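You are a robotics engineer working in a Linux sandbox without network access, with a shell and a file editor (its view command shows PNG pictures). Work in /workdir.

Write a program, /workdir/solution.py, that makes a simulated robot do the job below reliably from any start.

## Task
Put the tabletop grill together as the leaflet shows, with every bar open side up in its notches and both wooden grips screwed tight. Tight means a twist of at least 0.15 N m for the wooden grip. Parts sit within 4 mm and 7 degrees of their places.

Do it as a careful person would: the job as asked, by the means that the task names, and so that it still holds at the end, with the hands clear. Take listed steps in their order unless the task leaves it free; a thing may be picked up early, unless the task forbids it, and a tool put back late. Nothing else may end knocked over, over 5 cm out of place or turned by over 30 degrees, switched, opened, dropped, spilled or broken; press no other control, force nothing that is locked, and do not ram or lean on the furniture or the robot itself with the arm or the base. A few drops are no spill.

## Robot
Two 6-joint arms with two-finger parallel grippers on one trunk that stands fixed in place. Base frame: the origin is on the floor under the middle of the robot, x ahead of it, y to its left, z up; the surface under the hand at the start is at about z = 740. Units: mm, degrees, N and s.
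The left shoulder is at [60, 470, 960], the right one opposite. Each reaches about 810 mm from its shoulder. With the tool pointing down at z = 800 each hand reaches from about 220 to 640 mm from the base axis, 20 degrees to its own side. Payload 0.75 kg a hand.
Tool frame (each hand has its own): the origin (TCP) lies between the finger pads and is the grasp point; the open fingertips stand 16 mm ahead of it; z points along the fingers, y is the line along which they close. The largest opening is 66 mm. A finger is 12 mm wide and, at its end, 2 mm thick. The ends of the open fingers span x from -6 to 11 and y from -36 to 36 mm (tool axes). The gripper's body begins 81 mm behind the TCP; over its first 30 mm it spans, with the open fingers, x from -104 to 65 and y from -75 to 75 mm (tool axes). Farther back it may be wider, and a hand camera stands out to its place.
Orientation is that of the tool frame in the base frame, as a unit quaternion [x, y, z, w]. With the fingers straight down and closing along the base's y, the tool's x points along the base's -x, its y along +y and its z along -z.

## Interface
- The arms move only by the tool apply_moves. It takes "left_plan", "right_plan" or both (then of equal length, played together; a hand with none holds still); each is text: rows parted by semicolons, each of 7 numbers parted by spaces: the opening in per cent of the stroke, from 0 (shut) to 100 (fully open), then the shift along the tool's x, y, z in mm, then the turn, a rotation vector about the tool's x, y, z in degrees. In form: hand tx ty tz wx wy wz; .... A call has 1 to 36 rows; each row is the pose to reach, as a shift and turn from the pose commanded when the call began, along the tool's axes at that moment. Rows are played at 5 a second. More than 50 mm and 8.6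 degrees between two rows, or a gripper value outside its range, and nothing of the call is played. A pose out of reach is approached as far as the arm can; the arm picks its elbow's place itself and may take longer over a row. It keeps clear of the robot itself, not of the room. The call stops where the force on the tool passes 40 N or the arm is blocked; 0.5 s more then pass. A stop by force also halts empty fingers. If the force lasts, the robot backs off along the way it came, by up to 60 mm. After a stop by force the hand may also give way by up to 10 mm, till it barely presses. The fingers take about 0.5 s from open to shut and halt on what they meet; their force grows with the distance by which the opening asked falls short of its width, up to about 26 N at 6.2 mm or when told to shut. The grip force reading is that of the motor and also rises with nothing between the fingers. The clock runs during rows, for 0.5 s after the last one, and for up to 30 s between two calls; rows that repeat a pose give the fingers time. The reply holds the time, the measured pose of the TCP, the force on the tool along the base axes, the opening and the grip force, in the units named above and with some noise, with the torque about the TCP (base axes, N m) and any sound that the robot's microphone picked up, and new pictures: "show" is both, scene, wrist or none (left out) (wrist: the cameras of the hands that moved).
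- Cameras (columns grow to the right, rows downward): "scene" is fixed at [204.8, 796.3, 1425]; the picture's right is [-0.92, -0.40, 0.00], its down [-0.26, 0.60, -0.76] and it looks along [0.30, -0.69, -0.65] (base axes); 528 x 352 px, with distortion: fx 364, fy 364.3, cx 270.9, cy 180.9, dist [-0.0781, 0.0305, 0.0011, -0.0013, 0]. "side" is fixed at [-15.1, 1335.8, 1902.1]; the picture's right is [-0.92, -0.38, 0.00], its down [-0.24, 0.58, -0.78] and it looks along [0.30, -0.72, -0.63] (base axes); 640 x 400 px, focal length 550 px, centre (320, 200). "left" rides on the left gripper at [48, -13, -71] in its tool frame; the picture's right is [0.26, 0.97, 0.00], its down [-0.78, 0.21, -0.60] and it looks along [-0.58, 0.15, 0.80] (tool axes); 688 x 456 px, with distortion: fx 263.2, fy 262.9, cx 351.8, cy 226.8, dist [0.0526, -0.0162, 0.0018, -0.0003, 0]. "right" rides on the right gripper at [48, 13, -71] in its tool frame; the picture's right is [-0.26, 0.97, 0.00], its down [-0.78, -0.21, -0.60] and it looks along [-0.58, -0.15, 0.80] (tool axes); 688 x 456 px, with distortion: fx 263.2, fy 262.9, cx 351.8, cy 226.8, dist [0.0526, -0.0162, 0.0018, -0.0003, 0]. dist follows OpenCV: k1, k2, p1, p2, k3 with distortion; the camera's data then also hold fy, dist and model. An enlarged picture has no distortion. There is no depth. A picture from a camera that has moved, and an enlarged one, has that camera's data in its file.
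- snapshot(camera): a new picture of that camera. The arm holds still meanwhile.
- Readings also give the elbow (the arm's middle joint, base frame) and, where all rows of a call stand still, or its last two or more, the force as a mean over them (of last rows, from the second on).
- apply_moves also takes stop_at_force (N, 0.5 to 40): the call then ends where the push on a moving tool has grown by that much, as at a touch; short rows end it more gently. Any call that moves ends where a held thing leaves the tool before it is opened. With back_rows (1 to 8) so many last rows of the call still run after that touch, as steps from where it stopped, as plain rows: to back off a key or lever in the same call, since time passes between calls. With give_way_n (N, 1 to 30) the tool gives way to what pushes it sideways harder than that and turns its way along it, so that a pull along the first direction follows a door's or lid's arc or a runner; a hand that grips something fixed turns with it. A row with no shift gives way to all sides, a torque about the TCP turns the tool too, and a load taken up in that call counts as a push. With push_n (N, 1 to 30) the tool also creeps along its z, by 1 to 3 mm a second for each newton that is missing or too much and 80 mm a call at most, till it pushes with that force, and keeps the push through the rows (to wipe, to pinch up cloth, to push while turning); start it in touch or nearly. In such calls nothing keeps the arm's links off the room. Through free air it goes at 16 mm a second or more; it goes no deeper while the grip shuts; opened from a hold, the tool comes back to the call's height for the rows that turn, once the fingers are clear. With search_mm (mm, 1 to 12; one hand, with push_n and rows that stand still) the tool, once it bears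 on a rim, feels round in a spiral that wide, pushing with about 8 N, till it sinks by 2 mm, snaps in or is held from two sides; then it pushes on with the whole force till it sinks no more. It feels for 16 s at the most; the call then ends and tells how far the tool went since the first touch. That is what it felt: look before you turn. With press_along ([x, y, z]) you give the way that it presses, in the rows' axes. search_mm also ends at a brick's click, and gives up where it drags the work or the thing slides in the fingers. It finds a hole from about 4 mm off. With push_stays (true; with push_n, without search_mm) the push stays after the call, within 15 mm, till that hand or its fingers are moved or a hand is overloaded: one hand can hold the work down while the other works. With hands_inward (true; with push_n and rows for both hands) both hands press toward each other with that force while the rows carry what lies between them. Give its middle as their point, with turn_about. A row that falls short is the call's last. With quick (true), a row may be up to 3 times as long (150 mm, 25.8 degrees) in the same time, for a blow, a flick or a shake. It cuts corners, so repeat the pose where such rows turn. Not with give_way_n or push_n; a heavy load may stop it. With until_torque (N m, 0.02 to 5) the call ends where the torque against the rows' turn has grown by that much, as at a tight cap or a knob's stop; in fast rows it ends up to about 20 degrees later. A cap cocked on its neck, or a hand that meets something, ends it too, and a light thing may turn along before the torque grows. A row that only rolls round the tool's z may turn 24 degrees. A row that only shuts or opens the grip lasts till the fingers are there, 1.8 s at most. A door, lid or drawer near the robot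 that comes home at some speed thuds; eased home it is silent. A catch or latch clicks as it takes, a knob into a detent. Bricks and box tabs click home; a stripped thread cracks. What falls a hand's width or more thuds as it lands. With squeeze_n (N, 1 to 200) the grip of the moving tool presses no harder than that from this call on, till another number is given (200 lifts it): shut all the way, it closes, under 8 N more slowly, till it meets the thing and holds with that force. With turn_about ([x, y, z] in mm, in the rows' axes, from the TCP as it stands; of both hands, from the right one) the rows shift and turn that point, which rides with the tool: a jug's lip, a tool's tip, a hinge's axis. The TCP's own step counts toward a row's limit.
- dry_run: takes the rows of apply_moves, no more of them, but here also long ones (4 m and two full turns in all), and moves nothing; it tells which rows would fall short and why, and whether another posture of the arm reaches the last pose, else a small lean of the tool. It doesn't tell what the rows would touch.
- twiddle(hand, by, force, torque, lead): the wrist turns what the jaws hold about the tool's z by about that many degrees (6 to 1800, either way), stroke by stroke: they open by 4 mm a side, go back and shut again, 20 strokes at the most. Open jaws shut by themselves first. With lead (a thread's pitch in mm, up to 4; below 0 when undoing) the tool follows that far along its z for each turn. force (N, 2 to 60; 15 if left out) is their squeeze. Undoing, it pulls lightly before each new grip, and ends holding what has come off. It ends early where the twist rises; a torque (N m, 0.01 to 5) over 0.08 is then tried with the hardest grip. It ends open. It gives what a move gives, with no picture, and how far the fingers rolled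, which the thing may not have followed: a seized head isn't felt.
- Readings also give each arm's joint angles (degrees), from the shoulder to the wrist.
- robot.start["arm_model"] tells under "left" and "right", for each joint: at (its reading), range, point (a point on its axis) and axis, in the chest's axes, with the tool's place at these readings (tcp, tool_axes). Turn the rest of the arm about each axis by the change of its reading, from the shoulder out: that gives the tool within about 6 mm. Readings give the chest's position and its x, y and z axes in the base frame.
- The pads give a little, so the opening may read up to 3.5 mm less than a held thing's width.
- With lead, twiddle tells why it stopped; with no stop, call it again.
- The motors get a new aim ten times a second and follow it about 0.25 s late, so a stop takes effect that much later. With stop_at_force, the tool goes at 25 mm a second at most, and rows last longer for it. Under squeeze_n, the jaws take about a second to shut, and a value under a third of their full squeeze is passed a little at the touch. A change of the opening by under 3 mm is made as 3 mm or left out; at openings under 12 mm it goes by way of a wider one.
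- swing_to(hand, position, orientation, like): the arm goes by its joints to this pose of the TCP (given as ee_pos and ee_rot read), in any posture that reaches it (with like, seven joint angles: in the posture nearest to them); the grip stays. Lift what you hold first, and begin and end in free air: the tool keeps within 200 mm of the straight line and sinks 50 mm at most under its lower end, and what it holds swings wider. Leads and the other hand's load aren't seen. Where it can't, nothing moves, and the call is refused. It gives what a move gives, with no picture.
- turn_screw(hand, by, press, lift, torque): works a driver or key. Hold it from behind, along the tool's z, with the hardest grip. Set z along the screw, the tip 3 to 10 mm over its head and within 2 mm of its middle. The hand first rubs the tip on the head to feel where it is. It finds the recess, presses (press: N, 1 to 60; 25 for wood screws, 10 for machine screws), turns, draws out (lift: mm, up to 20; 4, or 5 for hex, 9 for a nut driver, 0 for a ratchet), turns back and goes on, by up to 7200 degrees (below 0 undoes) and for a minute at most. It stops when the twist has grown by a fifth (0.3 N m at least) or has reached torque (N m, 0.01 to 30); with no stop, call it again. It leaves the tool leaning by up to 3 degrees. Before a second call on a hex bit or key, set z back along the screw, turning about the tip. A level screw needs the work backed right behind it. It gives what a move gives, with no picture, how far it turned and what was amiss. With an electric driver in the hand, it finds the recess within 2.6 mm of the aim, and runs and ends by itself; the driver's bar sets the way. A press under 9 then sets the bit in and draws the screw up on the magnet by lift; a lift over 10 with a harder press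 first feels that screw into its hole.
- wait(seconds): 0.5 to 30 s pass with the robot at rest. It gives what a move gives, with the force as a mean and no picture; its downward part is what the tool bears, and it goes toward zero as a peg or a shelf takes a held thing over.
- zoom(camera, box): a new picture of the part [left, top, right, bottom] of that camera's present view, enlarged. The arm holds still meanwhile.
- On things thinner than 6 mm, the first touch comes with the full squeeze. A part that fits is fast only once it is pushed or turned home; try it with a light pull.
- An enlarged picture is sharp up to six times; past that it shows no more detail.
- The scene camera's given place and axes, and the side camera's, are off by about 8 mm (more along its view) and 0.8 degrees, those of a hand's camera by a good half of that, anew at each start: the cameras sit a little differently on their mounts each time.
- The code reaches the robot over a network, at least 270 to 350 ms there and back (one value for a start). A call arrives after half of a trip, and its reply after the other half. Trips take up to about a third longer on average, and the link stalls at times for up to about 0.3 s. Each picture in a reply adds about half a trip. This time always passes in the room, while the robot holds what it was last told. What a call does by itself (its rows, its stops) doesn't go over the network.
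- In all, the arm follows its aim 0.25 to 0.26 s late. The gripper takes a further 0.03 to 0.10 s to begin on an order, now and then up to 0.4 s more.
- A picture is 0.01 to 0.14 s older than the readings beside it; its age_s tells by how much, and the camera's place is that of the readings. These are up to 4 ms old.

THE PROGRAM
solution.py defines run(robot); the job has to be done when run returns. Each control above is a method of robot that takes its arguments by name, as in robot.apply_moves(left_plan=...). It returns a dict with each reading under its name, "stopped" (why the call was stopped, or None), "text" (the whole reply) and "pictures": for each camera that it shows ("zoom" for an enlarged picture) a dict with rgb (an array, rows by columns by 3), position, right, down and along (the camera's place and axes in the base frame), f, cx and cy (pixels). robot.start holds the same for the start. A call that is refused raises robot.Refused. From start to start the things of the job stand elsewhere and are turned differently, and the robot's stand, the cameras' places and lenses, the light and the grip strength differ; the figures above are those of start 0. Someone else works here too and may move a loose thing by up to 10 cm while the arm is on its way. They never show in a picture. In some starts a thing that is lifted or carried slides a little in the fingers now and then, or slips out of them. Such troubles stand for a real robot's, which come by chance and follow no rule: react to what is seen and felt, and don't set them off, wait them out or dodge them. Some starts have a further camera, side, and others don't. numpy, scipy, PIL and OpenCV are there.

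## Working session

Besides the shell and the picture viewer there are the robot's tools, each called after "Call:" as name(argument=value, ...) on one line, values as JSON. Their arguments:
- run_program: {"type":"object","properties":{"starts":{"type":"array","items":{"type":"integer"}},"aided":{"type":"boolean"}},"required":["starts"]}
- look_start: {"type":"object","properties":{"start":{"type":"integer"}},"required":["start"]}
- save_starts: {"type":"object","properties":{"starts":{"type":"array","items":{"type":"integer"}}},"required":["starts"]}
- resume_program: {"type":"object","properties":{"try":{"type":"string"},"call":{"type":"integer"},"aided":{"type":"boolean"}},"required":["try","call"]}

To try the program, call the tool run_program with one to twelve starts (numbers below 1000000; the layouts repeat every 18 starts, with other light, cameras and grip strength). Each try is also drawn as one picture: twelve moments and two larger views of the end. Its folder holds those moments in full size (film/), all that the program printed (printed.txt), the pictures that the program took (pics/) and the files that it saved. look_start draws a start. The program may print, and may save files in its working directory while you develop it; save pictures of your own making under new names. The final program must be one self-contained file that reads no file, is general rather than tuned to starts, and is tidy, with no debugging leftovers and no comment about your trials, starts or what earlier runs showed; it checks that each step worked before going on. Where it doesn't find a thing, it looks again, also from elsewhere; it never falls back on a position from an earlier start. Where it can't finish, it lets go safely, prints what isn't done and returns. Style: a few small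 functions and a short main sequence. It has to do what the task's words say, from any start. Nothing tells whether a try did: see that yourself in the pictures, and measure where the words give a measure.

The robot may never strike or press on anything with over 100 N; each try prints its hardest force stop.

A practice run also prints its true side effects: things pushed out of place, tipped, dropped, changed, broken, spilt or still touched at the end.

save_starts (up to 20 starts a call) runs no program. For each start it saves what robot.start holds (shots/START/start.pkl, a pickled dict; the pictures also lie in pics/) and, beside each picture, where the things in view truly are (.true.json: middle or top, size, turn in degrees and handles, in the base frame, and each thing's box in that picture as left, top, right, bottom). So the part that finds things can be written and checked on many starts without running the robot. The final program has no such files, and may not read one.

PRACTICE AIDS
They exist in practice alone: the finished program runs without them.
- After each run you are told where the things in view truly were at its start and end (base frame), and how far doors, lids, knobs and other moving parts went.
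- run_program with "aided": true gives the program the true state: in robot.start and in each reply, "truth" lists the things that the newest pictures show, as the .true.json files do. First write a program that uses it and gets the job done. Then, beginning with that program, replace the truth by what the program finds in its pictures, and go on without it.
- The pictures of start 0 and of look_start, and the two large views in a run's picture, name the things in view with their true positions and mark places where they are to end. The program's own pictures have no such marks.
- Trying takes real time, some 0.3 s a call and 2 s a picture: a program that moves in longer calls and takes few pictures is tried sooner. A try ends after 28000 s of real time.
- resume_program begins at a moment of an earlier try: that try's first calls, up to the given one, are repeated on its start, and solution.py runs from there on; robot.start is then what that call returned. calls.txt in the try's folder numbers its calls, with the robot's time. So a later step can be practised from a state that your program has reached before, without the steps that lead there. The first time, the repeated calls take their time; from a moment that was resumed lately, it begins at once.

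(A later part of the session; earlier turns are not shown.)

Call:
run_program(starts=[240,241,242,243,244,245,246,247,248,249,250,251])

```text
start 240: the program ran to its end; ended at 1863 s after 938 calls; force stops 0; side effects: none; picture: runs/047_start240/film.png
truly, at the start (base frame, mm): grill firebox middle [428.0, -60.0, 787.0], turned 6.0 degrees; grill bar middle [328.0, 393.0, 761.0], turned -93.0 degrees; grill bar middle [326.0, 363.0, 761.0], turned -93.0 degrees; grill bar middle [325.0, 333.0, 761.0], turned -93.0 degrees; grill bar middle [323.0, 303.0, 761.0], turned -93.0 degrees; grill bar middle [322.0, 273.0, 761.0], turned -93.0 degrees; grill bar middle [320.0, 243.0, 761.0], turned -93.0 degrees; grill bar middle [318.0, 213.0, 761.0], turned -93.0 degrees; notched bearer middle [410.0, -258.0, 766.0], turned -2.0 degrees; notched bearer middle [409.0, -296.0, 766.0], turned -2.0 degrees; grease gutter middle [408.0, -338.0, 756.0], turned -2.0 degrees; coal pan middle [345.0, -414.0, 767.0], turned -2.0 degrees; grease cup middle [473.0, -414.0, 765.0], turned -92.0 degrees; wooden grip middle [531.0, -391.0, 773.0], turned -92.0 degrees; wooden grip middle [529.0, -441.0, 773.0], turned -92.0 degrees; grill parts board middle [407.0, -352.0, 750.0], turned -92.0 degrees
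truly, at the end (base frame, mm): grill firebox middle [396.0, -35.0, 787.0], turned -47.0 degrees; grill bar middle [449.0, -66.0, 845.0], turned 133.0 degrees; grill bar middle [470.0, -88.0, 845.0], turned 133.0 degrees; grill bar middle [428.0, -44.0, 845.0], turned 133.0 degrees; grill bar middle [408.0, -22.0, 845.0], turned 133.0 degrees; grill bar middle [389.0, 1.0, 845.0], turned -47.0 degrees; grill bar middle [367.0, 22.0, 845.0], turned 133.0 degrees; grill bar middle [347.0, 44.0, 845.0], turned 133.0 degrees; notched bearer middle [445.0, 12.0, 830.0], turned 133.0 degrees; notched bearer middle [372.0, -56.0, 830.0], turned 133.0 degrees; grease gutter middle [344.0, -81.0, 826.0], turned -47.0 degrees; coal pan middle [408.0, -22.0, 808.0], turned -48.0 degrees; grease cup middle [338.0, -87.0, 776.0], turned -53.0 degrees; wooden grip middle [509.0, -158.0, 784.0], turned -136.0 degrees; wooden grip middle [282.0, 89.0, 784.0], turned -147.0 degrees; grill parts board middle [407.0, -355.0, 750.0], turned -92.0 degrees
A step failed: stopped in row 7 (left hand): the held thing left the tool; the commanded pose is now the measured one
The grill is put together.

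start 241: the program ran to its end; ended at 1830 s after 910 calls; force stops 0; side effects: none; picture: runs/047_start241/film.png
truly, at the start (base frame, mm): grill firebox middle [424.0, 80.0, 787.0], turned 175.0 degrees; grill bar middle [338.0, 504.0, 761.0], turned -81.0 degrees; grill bar middle [342.0, 474.0, 761.0], turned -81.0 degrees; grill bar middle [347.0, 444.0, 761.0], turned -81.0 degrees; grill bar middle [351.0, 415.0, 761.0], turned -81.0 degrees; grill bar middle [356.0, 385.0, 761.0], turned -81.0 degrees; grill bar middle [360.0, 355.0, 761.0], turned -81.0 degrees; grill bar middle [364.0, 326.0, 761.0], turned -81.0 degrees; notched bearer middle [400.0, -151.0, 766.0], turned 0.0 degrees; notched bearer middle [400.0, -189.0, 766.0], turned 0.0 degrees; grease gutter middle [400.0, -231.0, 756.0], turned 0.0 degrees; coal pan middle [315.0, -328.0, 767.0], turned -6.0 degrees; grease cup middle [468.0, -305.0, 765.0], turned -90.0 degrees; wooden grip middle [525.0, -280.0, 773.0], turned -90.0 degrees; wooden grip middle [513.0, -353.0, 762.0], turned -159.0 degrees; grill bar board middle [351.0, 415.0, 751.0], turned -81.0 degrees
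truly, at the end (base frame, mm): grill firebox middle [414.0, 112.0, 787.0], turned -146.0 degrees; grill bar middle [449.0, 113.0, 845.0], turned -146.0 degrees; grill bar middle [348.0, 48.0, 845.0], turned -146.0 degrees; grill bar middle [378.0, 57.0, 849.0], turned -146.0 degrees; grill bar middle [423.0, 97.0, 845.0], turned -146.0 degrees; grill bar middle [399.0, 80.0, 845.0], turned -146.0 degrees; grill bar middle [474.0, 129.0, 845.0], turned -146.0 degrees; grill bar middle [499.0, 146.0, 845.0], turned -146.0 degrees; notched bearer middle [395.0, 139.0, 830.0], turned 34.0 degrees; notched bearer middle [451.0, 56.0, 830.0], turned 34.0 degrees; grease gutter middle [375.0, 171.0, 826.0], turned -146.0 degrees; coal pan middle [424.0, 99.0, 808.0], turned -146.0 degrees; grease cup middle [371.0, 178.0, 776.0], turned -49.0 degrees; wooden grip middle [554.0, 205.0, 784.0], turned 34.0 degrees; wooden grip middle [274.0, 19.0, 784.0], turned -54.0 degrees; grill bar board middle [351.0, 416.0, 751.0], turned -81.0 degrees
A step failed: the grease cup has moved
The grill is put together.

start 242: the program ran to its end; ended at 1633 s after 781 calls; force stops 0; side effects: none; picture: runs/047_start242/film.png
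truly, at the start (base frame, mm): grill firebox middle [515.0, 81.0, 787.0], turned -92.0 degrees; grill bar middle [438.0, 518.0, 761.0], turned -98.0 degrees; grill bar middle [434.0, 488.0, 761.0], turned -98.0 degrees; grill bar middle [430.0, 458.0, 761.0], turned -98.0 degrees; grill bar middle [426.0, 428.0, 761.0], turned -98.0 degrees; grill bar middle [422.0, 399.0, 761.0], turned -98.0 degrees; grill bar middle [418.0, 369.0, 761.0], turned -98.0 degrees; grill bar middle [414.0, 339.0, 761.0], turned -98.0 degrees; notched bearer middle [450.0, -151.0, 766.0], turned 0.0 degrees; notched bearer middle [450.0, -189.0, 766.0], turned 0.0 degrees; grease gutter middle [450.0, -231.0, 756.0], turned 0.0 degrees; coal pan middle [378.0, -321.0, 767.0], turned -165.0 degrees; grease cup middle [518.0, -305.0, 765.0], turned -90.0 degrees; wooden grip middle [575.0, -280.0, 773.0], turned -90.0 degrees; wooden grip middle [566.0, -354.0, 762.0], turned -161.0 degrees; grill parts board middle [450.0, -245.0, 750.0], turned -90.0 degrees
truly, at the end (base frame, mm): grill firebox middle [428.0, 84.0, 787.0], turned -90.0 degrees; grill bar middle [447.0, 24.0, 845.0], turned 90.0 degrees; grill bar middle [446.0, 54.0, 845.0], turned 90.0 degrees; grill bar middle [446.0, 114.0, 845.0], turned -90.0 degrees; grill bar middle [445.0, 84.0, 845.0], turned -90.0 degrees; grill bar middle [447.0, 174.0, 845.0], turned -90.0 degrees; grill bar middle [446.0, 144.0, 845.0], turned 90.0 degrees; grill bar middle [447.0, -6.0, 845.0], turned -90.0 degrees; notched bearer middle [496.0, 84.0, 830.0], turned 90.0 degrees; notched bearer middle [395.0, 84.0, 830.0], turned 90.0 degrees; grease gutter middle [357.0, 84.0, 826.0], turned -90.0 degrees; coal pan middle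 [447.0, 84.0, 808.0], turned 90.0 degrees; grease cup middle [350.0, 84.0, 776.0], turned -8.0 degrees; wooden grip middle [427.0, 252.0, 784.0], turned -99.0 degrees; wooden grip middle [428.0, -84.0, 784.0], turned -40.0 degrees; grill bar board middle [427.0, 429.0, 751.0], turned -98.0 degrees
A step failed: stopped in row 6 (left hand): the held thing left the tool; the commanded pose is now the measured one
The grill is put together.

start 243: the program ran to its end; ended at 1945 s after 853 calls; force stops 0; side effects: none; picture: runs/047_start243/film.png
truly, at the start (base frame, mm): grill firebox middle [415.0, -10.0, 787.0], turned -90.0 degrees; grill bar middle [499.0, 453.0, 746.0], turned -78.0 degrees; grill bar middle [455.0, 375.0, 761.0], turned -87.0 degrees; grill bar middle [456.0, 345.0, 761.0], turned -87.0 degrees; grill bar middle [458.0, 315.0, 761.0], turned -87.0 degrees; grill bar middle [460.0, 285.0, 761.0], turned -87.0 degrees; grill bar middle [462.0, 255.0, 761.0], turned -87.0 degrees; grill bar middle [464.0, 225.0, 761.0], turned -87.0 degrees; notched bearer middle [395.0, -257.0, 766.0], turned -2.0 degrees; notched bearer middle [394.0, -295.0, 766.0], turned -2.0 degrees; grease gutter middle [392.0, -337.0, 756.0], turned -2.0 degrees; coal pan middle [330.0, -413.0, 767.0], turned -2.0 degrees; grease cup middle [458.0, -413.0, 765.0], turned -92.0 degrees; wooden grip middle [516.0, -390.0, 773.0], turned -92.0 degrees; wooden grip middle [514.0, -440.0, 773.0], turned -92.0 degrees; grill bar board middle [458.0, 315.0, 751.0], turned -87.0 degrees
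truly, at the end (base frame, mm): grill firebox middle [415.0, -10.0, 787.0], turned -90.0 degrees; grill bar middle [433.0, 79.0, 846.0], turned 90.0 degrees; grill bar middle [434.0, -101.0, 846.0], turned 90.0 degrees; grill bar middle [434.0, -11.0, 846.0], turned -90.0 degrees; grill bar middle [433.0, -41.0, 846.0], turned -90.0 degrees; grill bar middle [433.0, 19.0, 846.0], turned 90.0 degrees; grill bar middle [433.0, 49.0, 846.0], turned -90.0 degrees; grill bar middle [433.0, -71.0, 846.0], turned -90.0 degrees; notched bearer middle [483.0, -10.0, 830.0], turned 90.0 degrees; notched bearer middle [383.0, -11.0, 830.0], turned 90.0 degrees; grease gutter middle [345.0, -11.0, 826.0], turned 90.0 degrees; coal pan middle [433.0, -10.0, 808.0], turned -90.0 degrees; grease cup middle [336.0, -9.0, 776.0], turned 96.0 degrees; wooden grip middle [415.0, -178.0, 784.0], turned -14.0 degrees; wooden grip middle [414.0, 158.0, 784.0], turned -133.0 degrees; grill parts board middle [392.0, -351.0, 750.0], turned -92.0 degrees
The grill is put together.

start 244: the program ran to its end; ended at 1686 s after 838 calls; force stops 0; side effects: none; picture: runs/047_start244/film.png
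truly, at the start (base frame, mm): grill firebox middle [557.0, 84.0, 787.0], turned -91.0 degrees; grill bar middle [606.0, 511.0, 761.0], turned -96.0 degrees; grill bar middle [603.0, 481.0, 761.0], turned -96.0 degrees; grill bar middle [600.0, 451.0, 761.0], turned -96.0 degrees; grill bar middle [596.0, 422.0, 761.0], turned -96.0 degrees; grill bar middle [593.0, 392.0, 761.0], turned -96.0 degrees; grill bar middle [590.0, 362.0, 761.0], turned -96.0 degrees; grill bar middle [586.0, 332.0, 761.0], turned -96.0 degrees; notched bearer middle [543.0, -160.0, 766.0], turned 3.0 degrees; notched bearer middle [546.0, -198.0, 766.0], turned 3.0 degrees; grease gutter middle [548.0, -240.0, 756.0], turned 3.0 degrees; coal pan middle [493.0, -321.0, 767.0], turned 3.0 degrees; grease cup middle [620.0, -309.0, 765.0], turned -87.0 degrees; wooden grip middle [676.0, -281.0, 773.0], turned -87.0 degrees; wooden grip middle [674.0, -348.0, 762.0], turned 135.0 degrees
truly, at the end (base frame, mm): grill firebox middle [436.0, 65.0, 787.0], turned -84.0 degrees; grill bar middle [463.0, -23.0, 845.0], turned -84.0 degrees; grill bar middle [450.0, 96.0, 845.0], turned -84.0 degrees; grill bar middle [457.0, 37.0, 845.0], turned -84.0 degrees; grill bar middle [453.0, 66.0, 845.0], turned -84.0 degrees; grill bar middle [460.0, 7.0, 845.0], turned -84.0 degrees; grill bar middle [443.0, 156.0, 845.0], turned -84.0 degrees; grill bar middle [446.0, 126.0, 845.0], turned -84.0 degrees; notched bearer middle [404.0, 61.0, 830.0], turned 96.0 degrees; notched bearer middle [503.0, 72.0, 830.0], turned 96.0 degrees; grease gutter middle [366.0, 58.0, 826.0], turned 96.0 degrees; coal pan middle [453.0, 68.0, 808.0], turned 96.0 degrees; grease cup middle [358.0, 57.0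, 776.0], turned -97.0 degrees; wooden grip middle [417.0, 232.0, 784.0], turned -16.0 degrees; wooden grip middle [454.0, -102.0, 784.0], turned -29.0 degrees
A step failed: no wooden grip could be taken to its place
A step failed: no room for the grasp
The grill is put together.

start 245: the program ran to its end; ended at 1379 s after 684 calls; force stops 0; side effects: none; picture: runs/047_start245/film.png
truly, at the start (base frame, mm): grill firebox middle [397.0, 30.0, 787.0], turned -90.0 degrees; grill bar middle [323.0, 467.0, 761.0], turned -79.0 degrees; grill bar middle [329.0, 437.0, 761.0], turned -79.0 degrees; grill bar middle [335.0, 408.0, 761.0], turned -79.0 degrees; grill bar middle [340.0, 378.0, 761.0], turned -79.0 degrees; grill bar middle [346.0, 349.0, 761.0], turned -79.0 degrees; grill bar middle [352.0, 320.0, 761.0], turned -79.0 degrees; grill bar middle [358.0, 290.0, 761.0], turned -79.0 degrees; notched bearer middle [408.0, -204.0, 766.0], turned -2.0 degrees; notched bearer middle [407.0, -242.0, 766.0], turned -2.0 degrees; grease gutter middle [405.0, -284.0, 756.0], turned -2.0 degrees; coal pan middle [342.0, -360.0, 767.0], turned -2.0 degrees; grease cup middle [470.0, -361.0, 765.0], turned -92.0 degrees; wooden grip middle [528.0, -338.0, 773.0], turned -92.0 degrees; wooden grip middle [526.0, -388.0, 773.0], turned -92.0 degrees; grill bar board middle [340.0, 378.0, 751.0], turned -79.0 degrees
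truly, at the end (base frame, mm): grill firebox middle [396.0, 31.0, 787.0], turned -90.0 degrees; grill bar middle [414.0, 1.0, 845.0], turned 90.0 degrees; grill bar middle [416.0, 61.0, 845.0], turned 90.0 degrees; grill bar middle [414.0, 31.0, 845.0], turned 90.0 degrees; grill bar middle [413.0, -29.0, 845.0], turned 90.0 degrees; grill bar middle [415.0, -59.0, 845.0], turned 90.0 degrees; grill bar middle [415.0, 121.0, 845.0], turned -90.0 degrees; grill bar middle [415.0, 91.0, 845.0], turned -90.0 degrees; notched bearer middle [464.0, 31.0, 830.0], turned 90.0 degrees; notched bearer middle [364.0, 31.0, 830.0], turned 90.0 degrees; grease gutter middle [327.0, 30.0, 826.0], turned -90.0 degrees; coal pan middle [415.0, 32.0, 808.0], turned -90.0 degrees; grease cup middle [318.0, 32.0, 776.0], turned 63.0 degrees; wooden grip middle [395.0, -137.0, 784.0], turned -14.0 degrees; wooden grip middle [397.0, 199.0, 784.0], turned -118.0 degrees; grill bar board middle [340.0, 380.0, 751.0], turned -78.0 degrees
The grill is put together.

start 246: the program ran to its end; ended at 1724 s after 834 calls; force stops 0; side effects: none; picture: runs/047_start246/film.png
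truly, at the start (base frame, mm): grill firebox middle [425.0, -5.0, 787.0], turned 179.0 degrees; grill bar middle [457.0, 513.0, 761.0], turned -116.0 degrees; grill bar middle [444.0, 486.0, 761.0], turned -116.0 degrees; grill bar middle [431.0, 459.0, 761.0], turned -116.0 degrees; grill bar middle [418.0, 432.0, 761.0], turned -116.0 degrees; grill bar middle [405.0, 405.0, 761.0], turned -116.0 degrees; grill bar middle [391.0, 378.0, 761.0], turned -116.0 degrees; grill bar middle [378.0, 351.0, 761.0], turned -116.0 degrees; notched bearer middle [400.0, -151.0, 766.0], turned 0.0 degrees; notched bearer middle [400.0, -189.0, 766.0], turned 0.0 degrees; grease gutter middle [400.0, -231.0, 756.0], turned 0.0 degrees; coal pan middle [340.0, -309.0, 767.0], turned 0.0 degrees; grease cup middle [468.0, -305.0, 765.0], turned -90.0 degrees; wooden grip middle [525.0, -280.0, 773.0], turned -90.0 degrees; wooden grip middle [525.0, -330.0, 773.0], turned -90.0 degrees; grill parts board middle [400.0, -245.0, 750.0], turned -90.0 degrees
truly, at the end (base frame, mm): grill firebox middle [417.0, 108.0, 787.0], turned -146.0 degrees; grill bar middle [452.0, 111.0, 846.0], turned -146.0 degrees; grill bar middle [352.0, 44.0, 846.0], turned -146.0 degrees; grill bar middle [377.0, 60.0, 846.0], turned -146.0 degrees; grill bar middle [427.0, 95.0, 846.0], turned -146.0 degrees; grill bar middle [402.0, 77.0, 846.0], turned -146.0 degrees; grill bar middle [477.0, 127.0, 846.0], turned -146.0 degrees; grill bar middle [502.0, 144.0, 846.0], turned 34.0 degrees; notched bearer middle [399.0, 135.0, 830.0], turned 34.0 degrees; notched bearer middle [455.0, 53.0, 830.0], turned 34.0 degrees; grease gutter middle [377.0, 167.0, 826.0], turned 34.0 degrees; coal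 pan middle [427.0, 94.0, 808.0], turned -146.0 degrees; grease cup middle [374.0, 173.0, 776.0], turned -93.0 degrees; wooden grip middle [277.0, 15.0, 784.0], turned -40.0 degrees; wooden grip middle [556.0, 202.0, 784.0], turned 35.0 degrees; grill bar board middle [421.0, 439.0, 751.0], turned -116.0 degrees
A step failed: the fingers have met something over the grease cup
A step failed: no room for the grasp
A step failed: no room for the grasp
The grill is put together.

start 247: the program ran to its end; ended at 1900 s after 884 calls; force stops 0; side effects: none; picture: runs/047_start247/film.png
truly, at the start (base frame, mm): grill firebox middle [405.0, -68.0, 787.0], turned -88.0 degrees; grill bar middle [341.0, 355.0, 761.0], turned -83.0 degrees; grill bar middle [345.0, 326.0, 761.0], turned -83.0 degrees; grill bar middle [349.0, 296.0, 761.0], turned -83.0 degrees; grill bar middle [352.0, 266.0, 761.0], turned -83.0 degrees; grill bar middle [356.0, 236.0, 761.0], turned -83.0 degrees; grill bar middle [360.0, 207.0, 761.0], turned -83.0 degrees; grill bar middle [364.0, 177.0, 761.0], turned -83.0 degrees; notched bearer middle [371.0, -306.0, 766.0], turned 3.0 degrees; notched bearer middle [372.0, -344.0, 766.0], turned 3.0 degrees; grease gutter middle [374.0, -386.0, 756.0], turned 3.0 degrees; coal pan middle [318.0, -466.0, 767.0], turned 3.0 degrees; grease cup middle [446.0, -457.0, 765.0], turned -87.0 degrees; wooden grip middle [517.0, -408.0, 762.0], turned 139.0 degrees; wooden grip middle [504.0, -479.0, 773.0], turned -87.0 degrees; grill bar board middle [352.0, 266.0, 751.0], turned -83.0 degrees
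truly, at the end (base frame, mm): grill firebox middle [405.0, -68.0, 787.0], turned -88.0 degrees; grill bar middle [422.0, -37.0, 846.0], turned 92.0 degrees; grill bar middle [423.0, -67.0, 846.0], turned 92.0 degrees; grill bar middle [424.0, -97.0, 846.0], turned 92.0 degrees; grill bar middle [425.0, -127.0, 846.0], turned 92.0 degrees; grill bar middle [422.0, 23.0, 846.0], turned 92.0 degrees; grill bar middle [422.0, -7.0, 846.0], turned 92.0 degrees; grill bar middle [427.0, -157.0, 846.0], turned -88.0 degrees; notched bearer middle [473.0, -65.0, 830.0], turned 92.0 degrees; notched bearer middle [373.0, -69.0, 830.0], turned 92.0 degrees; grease gutter middle [335.0, -70.0, 826.0], turned -88.0 degrees; coal pan middle [423.0, -66.0, 808.0], turned 92.0 degrees; grease cup middle [327.0, -69.0, 776.0], turned 91.0 degrees; wooden grip middle [410.0, -236.0, 784.0], turned -26.0 degrees; wooden grip middle [400.0, 100.0, 784.0], turned -99.0 degrees; grill parts board middle [375.0, -400.0, 750.0], turned -87.0 degrees
The grill is put together.

start 248: the program ran to its end; ended at 1864 s after 939 calls; force stops 0; side effects: none; picture: runs/047_start248/film.png
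truly, at the start (base frame, mm): grill firebox middle [465.0, -132.0, 787.0], turned -178.0 degrees; grill bar middle [436.0, 325.0, 761.0], turned -113.0 degrees; grill bar middle [424.0, 297.0, 761.0], turned -113.0 degrees; grill bar middle [412.0, 270.0, 761.0], turned -113.0 degrees; grill bar middle [401.0, 242.0, 761.0], turned -113.0 degrees; grill bar middle [389.0, 215.0, 761.0], turned -113.0 degrees; grill bar middle [377.0, 187.0, 761.0], turned -113.0 degrees; grill bar middle [365.0, 159.0, 761.0], turned -113.0 degrees; notched bearer middle [473.0, -294.0, 766.0], turned -4.0 degrees; notched bearer middle [470.0, -332.0, 766.0], turned -4.0 degrees; grease gutter middle [467.0, -374.0, 756.0], turned -4.0 degrees; coal pan middle [402.0, -448.0, 767.0], turned -4.0 degrees; grease cup middle [522.0, -432.0, 765.0], turned 153.0 degrees; wooden grip middle [589.0, -432.0, 773.0], turned -94.0 degrees; wooden grip middle [513.0, -492.0, 762.0], turned -97.0 degrees; grill bar board middle [401.0, 242.0, 751.0], turned -113.0 degrees
truly, at the end (base frame, mm): grill firebox middle [409.0, -69.0, 787.0], turned 143.0 degrees; grill bar middle [423.0, -99.0, 845.0], turned -37.0 degrees; grill bar middle [446.0, -118.0, 845.0], turned -37.0 degrees; grill bar middle [470.0, -136.0, 845.0], turned -37.0 degrees; grill bar middle [398.0, -82.0, 845.0], turned -37.0 degrees; grill bar middle [375.0, -63.0, 845.0], turned -37.0 degrees; grill bar middle [327.0, -27.0, 845.0], turned 143.0 degrees; grill bar middle [351.0, -45.0, 845.0], turned 143.0 degrees; notched bearer middle [368.0, -122.0, 830.0], turned -37.0 degrees; notched bearer middle [429.0, -42.0, 830.0], turned -37.0 degrees; grease gutter middle [452.0, -13.0, 826.0], turned 143.0 degrees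; coal pan middle [397.0, -83.0, 808.0], turned -37.0 degrees; grease cup middle [456.0, -7.0, 776.0], turned 90.0 degrees; wooden grip middle [276.0, 33.0, 784.0], turned -97.0 degrees; wooden grip middle [543.0, -171.0, 784.0], turned -150.0 degrees; grill parts board middle [466.0, -388.0, 750.0], turned -94.0 degrees
A step failed: the bar has slid along
The grill is put together.

start 249: the program ran to its end; ended at 1693 s after 803 calls; force stops 0; side effects: none; picture: runs/047_start249/film.png
truly, at the start (base frame, mm): grill firebox middle [465.0, -10.0, 787.0], turned -90.0 degrees; grill bar middle [554.0, 444.0, 752.0], turned 91.0 degrees; grill bar middle [458.0, 397.0, 761.0], turned -99.0 degrees; grill bar middle [453.0, 367.0, 761.0], turned -99.0 degrees; grill bar middle [448.0, 338.0, 761.0], turned -99.0 degrees; grill bar middle [444.0, 308.0, 761.0], turned -99.0 degrees; grill bar middle [439.0, 278.0, 761.0], turned -99.0 degrees; grill bar middle [434.0, 249.0, 761.0], turned -99.0 degrees; notched bearer middle [443.0, -257.0, 766.0], turned 3.0 degrees; notched bearer middle [445.0, -295.0, 766.0], turned 3.0 degrees; grease gutter middle [447.0, -337.0, 756.0], turned 3.0 degrees; coal pan middle [360.0, -444.0, 767.0], turned 177.0 degrees; grease cup middle [518.0, -408.0, 765.0], turned -87.0 degrees; wooden grip middle [574.0, -380.0, 773.0], turned -87.0 degrees; wooden grip middle [577.0, -475.0, 756.0], turned 172.0 degrees; grill bar board middle [448.0, 338.0, 751.0], turned -99.0 degrees
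truly, at the end (base frame, mm): grill firebox middle [422.0, -1.0, 787.0], turned -104.0 degrees; grill bar middle [461.0, 82.0, 845.0], turned 76.0 degrees; grill bar middle [417.0, -93.0, 845.0], turned 76.0 degrees; grill bar middle [441.0, -6.0, 845.0], turned 76.0 degrees; grill bar middle [432.0, -34.0, 845.0], turned -104.0 degrees; grill bar middle [455.0, 53.0, 845.0], turned -104.0 degrees; grill bar middle [447.0, 24.0, 845.0], turned -104.0 degrees; grill bar middle [426.0, -64.0, 845.0], turned 76.0 degrees; notched bearer middle [488.0, -18.0, 830.0], turned 76.0 degrees; notched bearer middle [391.0, 7.0, 830.0], turned 76.0 degrees; grease gutter middle [355.0, 17.0, 826.0], turned -105.0 degrees; coal pan middle [440.0, -4.0, 808.0], turned 76.0 degrees; grease cup middle [347.0, 18.0, 776.0], turned -117.0 degrees; wooden grip middle [464.0, 162.0, 784.0], turned -103.0 degrees; wooden grip middle [381.0, -164.0, 784.0], turned 22.0 degrees; grill parts board middle [447.0, -352.0, 750.0], turned -87.0 degrees
The grill is put together.

start 250: the program ran to its end; ended at 1560 s after 785 calls; force stops 0; side effects: none; picture: runs/047_start250/film.png
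truly, at the start (base frame, mm): grill firebox middle [422.0, 34.0, 787.0], turned -88.0 degrees; grill bar middle [434.0, 468.0, 761.0], turned -96.0 degrees; grill bar middle [431.0, 438.0, 761.0], turned -96.0 degrees; grill bar middle [428.0, 408.0, 761.0], turned -96.0 degrees; grill bar middle [425.0, 378.0, 761.0], turned -96.0 degrees; grill bar middle [422.0, 348.0, 761.0], turned -96.0 degrees; grill bar middle [419.0, 318.0, 761.0], turned -96.0 degrees; grill bar middle [416.0, 288.0, 761.0], turned -96.0 degrees; notched bearer middle [400.0, -201.0, 766.0], turned 0.0 degrees; notched bearer middle [400.0, -239.0, 766.0], turned 0.0 degrees; grease gutter middle [400.0, -281.0, 756.0], turned 0.0 degrees; coal pan middle [301.0, -395.0, 767.0], turned -16.0 degrees; grease cup middle [469.0, -373.0, 765.0], turned 127.0 degrees; wooden grip middle [525.0, -330.0, 773.0], turned -90.0 degrees; wooden grip middle [511.0, -527.0, 754.0], turned 81.0 degrees; grill bar board middle [425.0, 378.0, 751.0], turned -96.0 degrees
truly, at the end (base frame, mm): grill firebox middle [421.0, 34.0, 787.0], turned -88.0 degrees; grill bar middle [440.0, 5.0, 846.0], turned 92.0 degrees; grill bar middle [439.0, -25.0, 846.0], turned 92.0 degrees; grill bar middle [440.0, -55.0, 846.0], turned 92.0 degrees; grill bar middle [438.0, 65.0, 846.0], turned -88.0 degrees; grill bar middle [437.0, 95.0, 846.0], turned 92.0 degrees; grill bar middle [435.0, 125.0, 846.0], turned -88.0 degrees; grill bar middle [439.0, 35.0, 846.0], turned -88.0 degrees; notched bearer middle [388.0, 33.0, 830.0], turned 92.0 degrees; notched bearer middle [489.0, 36.0, 830.0], turned -88.0 degrees; grease gutter middle [351.0, 32.0, 826.0], turned -88.0 degrees; coal pan middle [439.0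, 35.0, 808.0], turned -88.0 degrees; grease cup middle [342.0, 32.0, 776.0], turned 114.0 degrees; wooden grip middle [416.0, 202.0, 784.0], turned -117.0 degrees; wooden grip middle [426.0, -134.0, 784.0], turned 139.0 degrees; grill bar board middle [424.0, 374.0, 751.0], turned -96.0 degrees
The grill is put together.

start 251: the program ran to its end; ended at 2010 s after 1009 calls; force stops 1, the hardest at 40 N; side effects: none; picture: runs/047_start251/film.png
truly, at the start (base frame, mm): grill firebox middle [467.0, 137.0, 787.0], turned -91.0 degrees; grill bar middle [387.0, 567.0, 761.0], turned -77.0 degrees; grill bar middle [393.0, 538.0, 761.0], turned -77.0 degrees; grill bar middle [400.0, 509.0, 761.0], turned -77.0 degrees; grill bar middle [406.0, 479.0, 761.0], turned -77.0 degrees; grill bar middle [413.0, 450.0, 761.0], turned -77.0 degrees; grill bar middle [419.0, 421.0, 761.0], turned -77.0 degrees; grill bar middle [426.0, 391.0, 761.0], turned -77.0 degrees; notched bearer middle [461.0, -101.0, 766.0], turned -3.0 degrees; notched bearer middle [459.0, -139.0, 766.0], turned -3.0 degrees; grease gutter middle [457.0, -181.0, 756.0], turned -3.0 degrees; coal pan middle [354.0, -290.0, 767.0], turned 173.0 degrees; grease cup middle [517.0, -286.0, 765.0], turned -73.0 degrees; wooden grip middle [579.0, -237.0, 773.0], turned -93.0 degrees; wooden grip middle [559.0, -414.0, 754.0], turned -96.0 degrees; grill bar board middle [406.0, 479.0, 751.0], turned -77.0 degrees
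truly, at the end (base frame, mm): grill firebox middle [362.0, 131.0, 787.0], turned -96.0 degrees; grill bar middle [377.0, 99.0, 845.0], turned -96.0 degrees; grill bar middle [372.0, 69.0, 845.0], turned -96.0 degrees; grill bar middle [370.0, 39.0, 845.0], turned -96.0 degrees; grill bar middle [380.0, 129.0, 845.0], turned -96.0 degrees; grill bar middle [389.0, 218.0, 845.0], turned -96.0 degrees; grill bar middle [385.0, 189.0, 845.0], turned -96.0 degrees; grill bar middle [383.0, 159.0, 845.0], turned -96.0 degrees; notched bearer middle [429.0, 123.0, 830.0], turned 84.0 degrees; notched bearer middle [329.0, 134.0, 830.0], turned 84.0 degrees; grease gutter middle [290.0, 138.0, 826.0], turned -96.0 degrees; coal pan middle [379.0, 130.0, 808.0], turned 83.0 degrees; grease cup middle [284.0, 139.0, 776.0], turned 76.0 degrees; wooden grip middle [380.0, 298.0, 784.0], turned -142.0 degrees; wooden grip middle [343.0, -36.0, 784.0], turned 10.0 degrees; grill bar board middle [405.0, 480.0, 751.0], turned -77.0 degrees
A step failed: the grease cup does not go in
A step failed: stopped in row 1 (right hand): the force on the tool passed its limit at 40 N (the readings are from after the stop); the commanded pose is now the measured one
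A step failed: the grease cup does not go in
The grill is put together.
```

```bash
cd /workdir && ls runs/047_start241 && cat runs/047_start241/printed.txt | tail -40 && ls runs/047_start241/film && ls runs/047_start241/pics | wc -l && cmp solution.py dev/solution_046.py && echo same
```

```text
calls.txt
film
film.png
pics
printed.txt
solution.py
A step failed: the grease cup has moved
The grill is put together.
00_0s.png
01_36s.png
02_117s.png
03_209s.png
04_304s.png
05_448s.png
06_619s.png
07_852s.png
08_1182s.png
09_1384s.png
10_1622s.png
11_1830s.png
308
same
```

```bash
cd /workdir && cat src/h_look.py && cat src/l_job.py && cat src/z_main.py
```

```text
# ---------------------------------------------------------------- looking

WHOLE_TABLE = (500, 0, 560)


def postures(arm):
    """The joint angles of an arm; of one that holds a part also those in which it may back away from it, or screw it on."""
    if not arm.held:
        return [arm.q]
    rolled = [np.r_[arm.q[:5], angle] for angle in range(-160, 161, 40) if arm.held.kind is WOODEN_GRIP]
    return [arm.q, arm.joints(arm.tool() @ HOVER), *rolled]


def viewpoint(world, arm, points, distances, elevations, unlike, thing=None):
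    """Joint angles from which a hand camera sees the points well, and from another side than the directions unlike."""
    count, centre, other = 4000, points.mean(0), world.other(arm)
    azimuth, spin = RANDOM.uniform(-180, 180, (2, count))
    distance, elevation, pitch = (RANDOM.uniform(*ends, count) for ends in (distances, elevations, (14, 28)))
    cameras = (shift(*centre) @ turn("z", azimuth) @ turn("y", 90 - elevation) @ shift(z=distance) @ turn("x", 180)
               @ turn("z", spin) @ turn("x", -pitch))
    q = arm.joints(cameras @ inv(arm.lens()))
    costs = abs(q - arm.q).max(1) / 300 + abs(q[:, 3]) / 200 + distance / 500
    for direction in unlike:
        costs += np.maximum(0, unit(cameras[:, :3, 3] - centre) @ direction) ** 3
    gaps = np.min([arm_gap(arm, q, other, posture) for posture in postures(other)], 0)
    costs[(joint_room(q) < 3) | (gaps < 25)] = np.inf
    relief, best = obstacles(world), (np.inf, None)
    for k in np.argsort(costs)[:150]:
        if costs[k] < best[0] and relief.room(carry(arm.tool(q[k]), bulk(arm)), 10) > 25:
            view = View(arm.sample, arm, q[k], arm.width)
            seen = unhidden(view.picture, carry(inv(camera_of(view)), points), world.screens(view, thing))
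            cost = costs[k] + 3 * (1 - len(seen) / len(points))
            if cost < best[0] and way(arm, q[k], relief, other if other.held else None):
                best = (cost, q[k])
    return best[1]


def take_picture(world, arm, points=None):
    """A picture by a hand camera, enlarged round the points if some are given."""
    order(world, "wait", seconds=0.5)
    if points is None:
        data = world.robot.snapshot(camera=arm.name)["pictures"][arm.name]
    else:
        pixels = arm.sample.project(carry(inv(arm.tool() @ arm.lens()), points)).clip(0, arm.sample.size)
        size = arm.sample.size * np.clip(((np.ptp(pixels, axis=0) + 24) / arm.sample.size).max(), 0.2, 0.9)
        corner = ((pixels.min(0) + pixels.max(0) - size) / 2).clip(0, arm.sample.size - size)
        data = world.robot.zoom(camera=arm.name, box=np.r_[corner, corner + size].round().tolist())["pictures"]["zoom"]
    return View(Picture(data, arm.cast), arm, inverse(arm.side, shift(*-arm.bias) @ arm.given_tool(data)), arm.width)


def sight(view, point):
    return unit(camera_of(view)[:3, 3] - point)


def look_over(world, arm, area, earlier, enlarge=True):
    """A list with a view of an area (x, y, radius) from another side than the earlier views; empty if there is none."""
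    points = np.concatenate([circle(*area[:2], 0, share * area[2], 8)[1:] for share in (0.5, 1)])
    points[:, 2] = np.maximum(TABLE + 20, 3 - relief_of(world.known()).room(points[:, None], 10))
    unlike = [sight(view, points.mean(0)) for view in earlier]
    q = viewpoint(world, arm, points, (1.2 * area[2] + 120, 1.6 * area[2] + 240), (45, 85), unlike)
    if q is None:
        return []
    travel(world, arm, q)
    return [take_picture(world, arm, np.concatenate([points, points - (0, 0, 25)]) if enlarge else None)]


def looker(world, y):
    """The arm on that side, unless its hand is full."""
    arm = world.arms[int(y < 0)]
    return world.other(arm) if arm.held and abs(y) < 250 else arm


def free_seats(world, kind):
    """Places made for a kind of part, on the boards or in the grill."""
    boards = [(world.box, kind.seats), (world.rack, RACK_SEATS if kind is GRILL_BAR else ()),
              (world.board, HOLDER_SEATS if kind is NOTCHED_BEARER else PEG_SEATS if kind is WOODEN_GRIP else ())]
    seats = [board.pose @ seat for board, seats in boards if board.pose is not None for seat in seats]
    return [seat for seat in seats if not any(is_at(thing, seat, 10) for thing in world.known() if thing.kind is kind)]


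def is_at(thing, place, within):
    """Whether a thing sits within so many millimetres, and twice as many degrees, of a place."""
    if thing.pose is None or thing.holder:
        return False
    step = step_of(inv(place @ shift(*thing.shape.middle)) @ thing.pose @ thing.kind.spins @ shift(*thing.shape.middle))
    ends = step[:, :3] * np.maximum(0.5, np.array([0, 1, 1]) * thing.shape.high[0] * DEG) * (1, 1, len(thing.kind.spins) < 3)
    gaps = np.maximum(norm(step[:, 3:] * (0.8, 0.8, 1), axis=1), norm(ends, axis=1))
    return bool(((gaps < within) & (abs(step[:, 2]) < 20)).any())


def occupant(world, kind, seat, within=3):
    return next((thing for thing in world.known() if thing.kind is kind and is_at(thing, world.box.pose @ seat, within)), None)


def is_shut_in(world, kind):
    """Where several bars sit in their places, the bearers do too, and they and the pan can no longer move."""
    bars = [seat for seat in GRILL_BAR.seats if occupant(world, GRILL_BAR, seat)]
    return kind in (COAL_PAN, NOTCHED_BEARER) and len(bars) > 2


def verify(world, thing, guess, views):
    """Takes two closer looks from other sides at what may be a thing. True if two views agree on its pose."""
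    kind, centre, close = thing.kind, carry(guess, thing.shape.middle[None])[0], []
    for _ in range(2):
        for view in look_over(world, looker(world, centre[1]), (*centre[:2], thing.shape.radius + 25), views[-1:] + close):
            close.append(view)
            observe(world, view)
    relief = relief_of(world.known() if kind.grasps else [])
    stances = turn("x", np.arange(0, 181, 30)) if len(kind.stances) > 2 else kind.stances
    turns = (turn("z", heading(guess)) @ BOTH_WAYS[:, None] @ stances).reshape(-1, 4, 4)
    poses = [guess, *settled(relief, thing.shape, shift(*centre) @ turns @ shift(*-thing.shape.middle))]
    trials = [(pose, leeway(relief, kind, pose), view) for view in close[:1] for pose in poses]
    return (hunt(world, thing, trials + trials_in(world, close, kind, (*centre[:2], 60)), close + views, needed=2)
            or hunt(world, thing, leaning(world, close, kind, (*centre[:2], 60)), close + views, needed=3))


def discover(world, thing, views, area):
    """Tries to find a lost thing anywhere in an area; where it was lost, it may lean on something. True if it is found."""
    before = world.save()
    if not (hunt(world, thing, trials_in(world, views[-1:], thing.kind, area), views)
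            or area[:2] == thing.last and hunt(world, thing, leaning(world, views, thing.kind, area), views)):
        return False
    guess = thing.pose
    world.restore(before)
    return verify(world, thing, guess, views)


def search(world, things, views, area):
    """Tries to find lost things in the views, first in their seats and then anywhere in an area."""
    for anywhere in (False, True):
        failed = []
        for thing in things:
            if thing.pose is None and thing.kind.name not in failed:
                seats = [(seat, SEATED, view) for view in views[-1:] for seat in free_seats(world, thing.kind)]
                if not (discover(world, thing, views, area) if anywhere else hunt(world, thing, seats, views)):
                    failed.append(thing.kind.name)


def find(world, things):
    """Looks for lost things round where they were last, each place from two sides, and then all over the table."""
    places = [(*place, 170) for place in dict.fromkeys(thing.last for thing in things if thing.pose is None)]
    everywhere = [(x, y, 170) for x in (340, 560) for y in range(-500, 501, 200)]
    everywhere.sort(key=lambda area: min((np.hypot(area[0] - x, area[1] - y) for x, y, _ in places), default=0))
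    for area in places + everywhere:
        arm, views = looker(world, area[1]), []
        for _ in range(2):
            if all(thing.pose is not None for thing in things):
                return
            for view in look_over(world, arm, area, views):
                views.append(view)
                observe(world, view)
                search(world, things, views, (*area[:2], area[2] + 60))


def relocate(world, thing, guesses, views):
    """Finds a thing anew: at one of the guesses (pose, spread), in the views, or by looking round. What is on it goes along."""
    riders = [(part, inv(thing.pose) @ part.pose) for part in world.riders(thing)]
    for lost in [thing] + [part for part, _ in riders]:
        lost.lose()
    for view in views:
        observe(world, view)
    if not hunt(world, thing, [(*guess, view) for view in views[-1:] for guess in guesses], views):
        search(world, [thing], views, (*thing.last, 150))
        find(world, [thing])
    if thing.pose is None:
        raise Trouble(f"the {thing.kind.name} is not to be seen")
    for part, pose in riders:
        world.put(part, thing.pose @ pose, SEATED)


def refit(world, thing, views):
    """Finds a thing anew, first near where it was. A bar gets little leeway: the rims of two neighbours look like one too."""
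    relocate(world, thing, [(thing.pose, SEATED if thing.kind is GRILL_BAR else ANYHOW if thing.kind.grasps else LEVEL)], views)


def reexamine(world, thing, earlier):
    """Takes a close look at a thing that has not shown where it should, and looks for it if it is not there."""
    if is_shut_in(world, thing.kind) and world.box.bears(thing.pose):
        return
    close = look_over(world, looker(world, thing.pose[1, 3]), (*thing.pose[:2, 3], min(170, thing.shape.radius + 25)), earlier)
    if close and thing not in observe(world, close[0]):
        refit(world, thing, close)


def inspect(world):
    """Looks at the grill from two sides."""
    views, shown, matched = [], [], []
    for arm in world.arms:
        for view in look_over(world, arm, (*world.box.pose[:2, 3], 150), views):
            views.append(view)
            matched += observe(world, view)
            shown += [part for part in world.riders(world.box) if shows_much(world, view, part)]
    for thing in [world.box] + world.riders(world.box):
        if thing not in matched and (thing in shown or thing is world.box):
            reexamine(world, thing, views)


def find_board(world, board, views, bare, mix_ups):
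    """A board is known by what lies on it. That also matches one place on, or turned, so its bare outline decides."""
    before, kind = world.save(), board.kind
    if board.pose is None and hunt(world, board, trials_in(world, views, kind, WHOLE_TABLE), views, least=200):
        guess, close = board.pose, []
        world.restore(before)
        for _ in range(2):
            close += look_over(world, looker(world, guess[1, 3]), (*guess[:2, 3], 170), close)
        views += close
        board.kind = kind._replace(shape=bare, tint=ANY_COLOUR)
        if not hunt(world, board, [(guess @ step, LEVEL, view) for view in close for step in mix_ups], views[::-1]):
            board.kind = kind


def find_boards(world, views):
    """True once the firebox, the rack of bars and the board with the other parts are found."""
    if world.box.pose is not None or hunt(world, world.box, trials_in(world, views, BOX, WHOLE_TABLE), views, least=200):
        find_board(world, world.rack, views, RACK, shift(y=[-30, 0, 30]))
        find_board(world, world.board, views, BOARD, [*shift(y=[-38, 0, 38]), *shift(y=[112, 150, 188]) @ turn("z", 180)])
    return all(board.pose is not None for board in world.things[:3])


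def survey(world):
    """Learns how the cameras sit and finds the firebox, the boards and the parts that have seats on them."""
    world.barriers = [block((150, 999), (-800, 800), (TABLE, 860)), block((620, 999), (-800, 800), (TABLE, 1010))]
    for arm in world.arms:
        swing(world, arm, HOME)
    views = []
    for attempt in range(3):
        for arm in world.arms:
            own = [view for view in views if view.arm is arm]
            for y in (0, 380, 0, 330):
                own += look_over(world, arm, (480, -y * arm.side, 170), own[-2::-2], enlarge=False)
            views = [view for view in views if view.arm is not arm] + own
            if world.box.pose is None:
                world.learn_mount(arm, [view.picture for view in own])
        if find_boards(world, views):
            break
    if world.box.pose is None:
        raise Trouble("the firebox is not to be seen")
    world.barriers = leaflet_room(world.box)
    world.table = table_top(world, views)
    for thing in world.things[3:]:
        hunt(world, thing, [(seat, SEATED, views[-1]) for seat in free_seats(world, thing.kind)[len(thing.kind.seats):]], views[::-1])
        board = world.rack if thing.kind is GRILL_BAR else world.board
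        thing.last = thing.last if board.pose is None else tuple(board.pose[:2, 3])


def table_top(world, views):
    """Points that are surely on the table: under the boards, and from there to its near edge, where that shows."""
    corners = np.concatenate([carry(board.pose, board.shape.corners)[:, :2] for board in world.known()])
    xs, scores = corners[:, 0].min() - np.arange(0, 160, 2), 0
    for view in views:
        picture, back = unexplained(world, view), inv(camera_of(view))
        points = carry(back, block(xs, np.arange(-550, 551, 10), [TABLE])).reshape(len(xs), -1, 3)
        normals = picture.normals(points, back[:3, 1]) * picture.shows(points)[..., None]
        scores = scores + picture.rate(picture.project(points), normals, 1.5)
    edge = xs[np.argmax(scores > max(0.25, 0.8 * scores.max()))]
    return np.concatenate([corners, np.column_stack([np.full(len(corners), edge), corners[:, 1]])])


def leaflet_room(box):
    """Steps that enclose the leaflet, which leans back behind the firebox."""
    x, y = carry(box.pose, FIREBOX.corners)[:, 0].max() + 55, box.pose[1, 3]
    return [block((x + 30 * k, 999), (y - 250, y + 250), (TABLE, TABLE + 52 * (k + 1))) for k in range(5)]


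# ---------------------------------------------------------------- the job

def withdraw(world, arm):
    with contextlib.suppress(Trouble):
        if arm.opening < OPEN:
            let_go(world, arm, arm.opening or min(OPEN, arm.width + 8))
    with contextlib.suppress(Trouble):
        if not is_home(arm):
            travel(world, arm, HOME)


@contextlib.contextmanager
def attempt(world):
    """After a step that fails, empty hands go home, so that another try can begin."""
    try:
        yield
    except (Trouble, ValueError) as trouble:
        print("A step failed:", trouble)
        for arm in sorted(world.arms, key=lambda arm: arm.adrift) * 2:
            if not arm.held:
                withdraw(world, arm)
        if world.box.pose is None:
            raise


def is_done(world, kind, seat):
    """A grip must also have been felt to be tight; twice, if it looks a little out of place."""
    if kind is not WOODEN_GRIP:
        return bool(occupant(world, kind, seat, 15 if is_shut_in(world, kind) else 3))
    thing = occupant(world, kind, seat, 8)
    return bool(thing) and thing.tight >= (1 if occupant(world, kind, seat) else 2)


def missing(world, kinds):
    return [kind.name for kind in kinds for seat in kind.seats if not is_done(world, kind, seat)]


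def put_back(world, thing):
    step = step_to(world, 0, thing.holder, thing.grasp, thing.source)
    lower(world, thing, step, 6)
    leave(world, thing, step)


def next_step(world, kind, seat, spoken_for, ahead=False):
    """The part to move next for a seat, and how. One in a hand, astray in the grill or dropped goes first."""
    goal, things = world.box.pose @ seat, [thing for thing in world.things if thing.kind is kind and thing not in spoken_for]
    for thing in [arm.held for arm in world.arms if arm.held]:
        step = thing in things and route(world, thing, goal, ahead)
        if step and step.cost < np.inf and thing.failures % 3:
            return thing, step
        put_back(world, thing)
    for thing in world.things:
        if thing.pose is not None and thing.misses > 2:
            reexamine(world, thing, [])
    find(world, things)
    options, others = [], [other for other in kind.seats if not np.allclose(other, seat)]
    seated = [occupant(world, kind, other, 8 if kind is WOODEN_GRIP else 3) for other in others]
    for thing in things:
        if thing.pose is not None and not (kind is WOODEN_GRIP and thing in seated):
            step = route(world, thing, world.box.pose @ seat, ahead)
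            urgency = 100 if thing in world.riders(world.box) else 20 * (thing.failures == 1)
            options.append((step.cost + (5 if thing in seated else -urgency), thing, step))
    cost, thing, step = min(options, key=lambda option: option[0], default=(np.inf, None, None))
    if cost == np.inf:
        world.tries[kind.name] += 1 if options else 4
        hemmed = [thing for _, thing, _ in options if thing not in seated and grasp_costs(world, thing, thing.pose[None]) == np.inf]
        if hemmed and not ahead:
            shove(world, RANDOM.choice(hemmed))
        raise Trouble(f"no {kind.name} could be taken to its place")
    return thing, step


def move_part(world, thing, step):
    """Takes a part one step on its way, to a relay or to its seat. A grip is screwed on there."""
    screwed, again = step.final and thing.kind is WOODEN_GRIP, bool(thing.holder)
    thing.failures += 1
    if screwed and is_at(thing, step.board.pose @ step.place, 8):
        withdraw(world, world.other(step.arm))
        close_on(world, thing, step.arm, step.grasp)
    else:
        if not again:
            pick(world, thing, step.arm, step.grasp)
        slack = 9 if screwed else 4.5 if thing.kind.spins is ALL_ROUND else 2.2
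        if lower(world, thing, step, slack) > slack + 5 * again:
            raise Trouble(f"the {thing.kind.name} does not go in")
    tight = thing.tight + 1 if screwed and screw_tight(world, thing, step) else 0
    leave(world, thing, step)
    thing.tight = tight
    thing.failures -= is_at(thing, step.board.pose @ step.place, 3 if step.final else 10)


def make_ready(world, kind):
    """Passes parts to the hand that is to fit them, while the empty firebox can still serve for that."""
    ready = []
    for _ in range(5 * len(kind.seats)):
        with attempt(world):
            if len(ready) < len(kind.seats):
                thing, step = next_step(world, kind, kind.seats[len(ready)], ready, ahead=True)
                if step.final:
                    ready.append(thing)
                else:
                    move_part(world, thing, step)
    world.tries.clear()


def install(world, kind):
    """Fills a kind's seats, the farthest first, until each part is seen to sit in its place or too many tries are spent."""
    bearers = is_shut_in(world, NOTCHED_BEARER) or all(occupant(world, NOTCHED_BEARER, seat, 6) for seat in NOTCHED_BEARER.seats)
    if is_shut_in(world, kind) or kind is GRILL_BAR and not bearers:
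        return
    seats = kind.seats[np.argsort(-stretches(world, kind, world.box.pose)[0])]
    while world.tries[kind.name] < 3 * len(seats) + 10:
        filled = list(itertools.takewhile(lambda seat: is_done(world, kind, seat), seats))
        if len(filled) == len(seats):
            return
        world.tries[kind.name] += 1
        with attempt(world):
            move_part(world, *next_step(world, kind, seats[len(filled)], [occupant(world, kind, seat) for seat in filled]))


def assemble(world, kinds):
    """Fits what is missing of these kinds, in their order, and looks the work over."""
    for _ in range(3):
        for kind in kinds:
            install(world, kind)
        with attempt(world):
            inspect(world)
        if not missing(world, kinds):
            return


def retire(world):
    """Sets down what a hand still holds, takes both hands away and tells what is not done."""
    for arm in world.arms * 2:
        with contextlib.suppress(Trouble, ValueError):
            if arm.held and world.box.pose is not None:
                put_back(world, arm.held)
        withdraw(world, arm)
    left = [kind.name for kind in LEAFLET_ORDER] if world.box.pose is None else missing(world, LEAFLET_ORDER)
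    print("Not done: " + ", ".join(left) if left else "The grill is put together.")


def run(robot):
    arms = [Arm(name, robot.start) for name in ("left", "right")]
    kinds = [BOX, PARTS_BOARD, BAR_RACK] + [kind for kind in LEAFLET_ORDER for _ in kind.seats]
    world = World(robot, arms, [Thing(kind) for kind in kinds])
    try:
        survey(world)
        with attempt(world):
            find(world, world.things)
        draw_near(world)
        for kind in (WOODEN_GRIP, GREASE_CUP):
            make_ready(world, kind)
        for stage in range(len(LEAFLET_ORDER)):
            assemble(world, LEAFLET_ORDER[:stage + 1])
        if missing(world, LEAFLET_ORDER):
            world.tries.clear()
            assemble(world, LEAFLET_ORDER)
    except (Trouble, ValueError) as trouble:
        print("Stopped:", trouble)
    retire(world)
```

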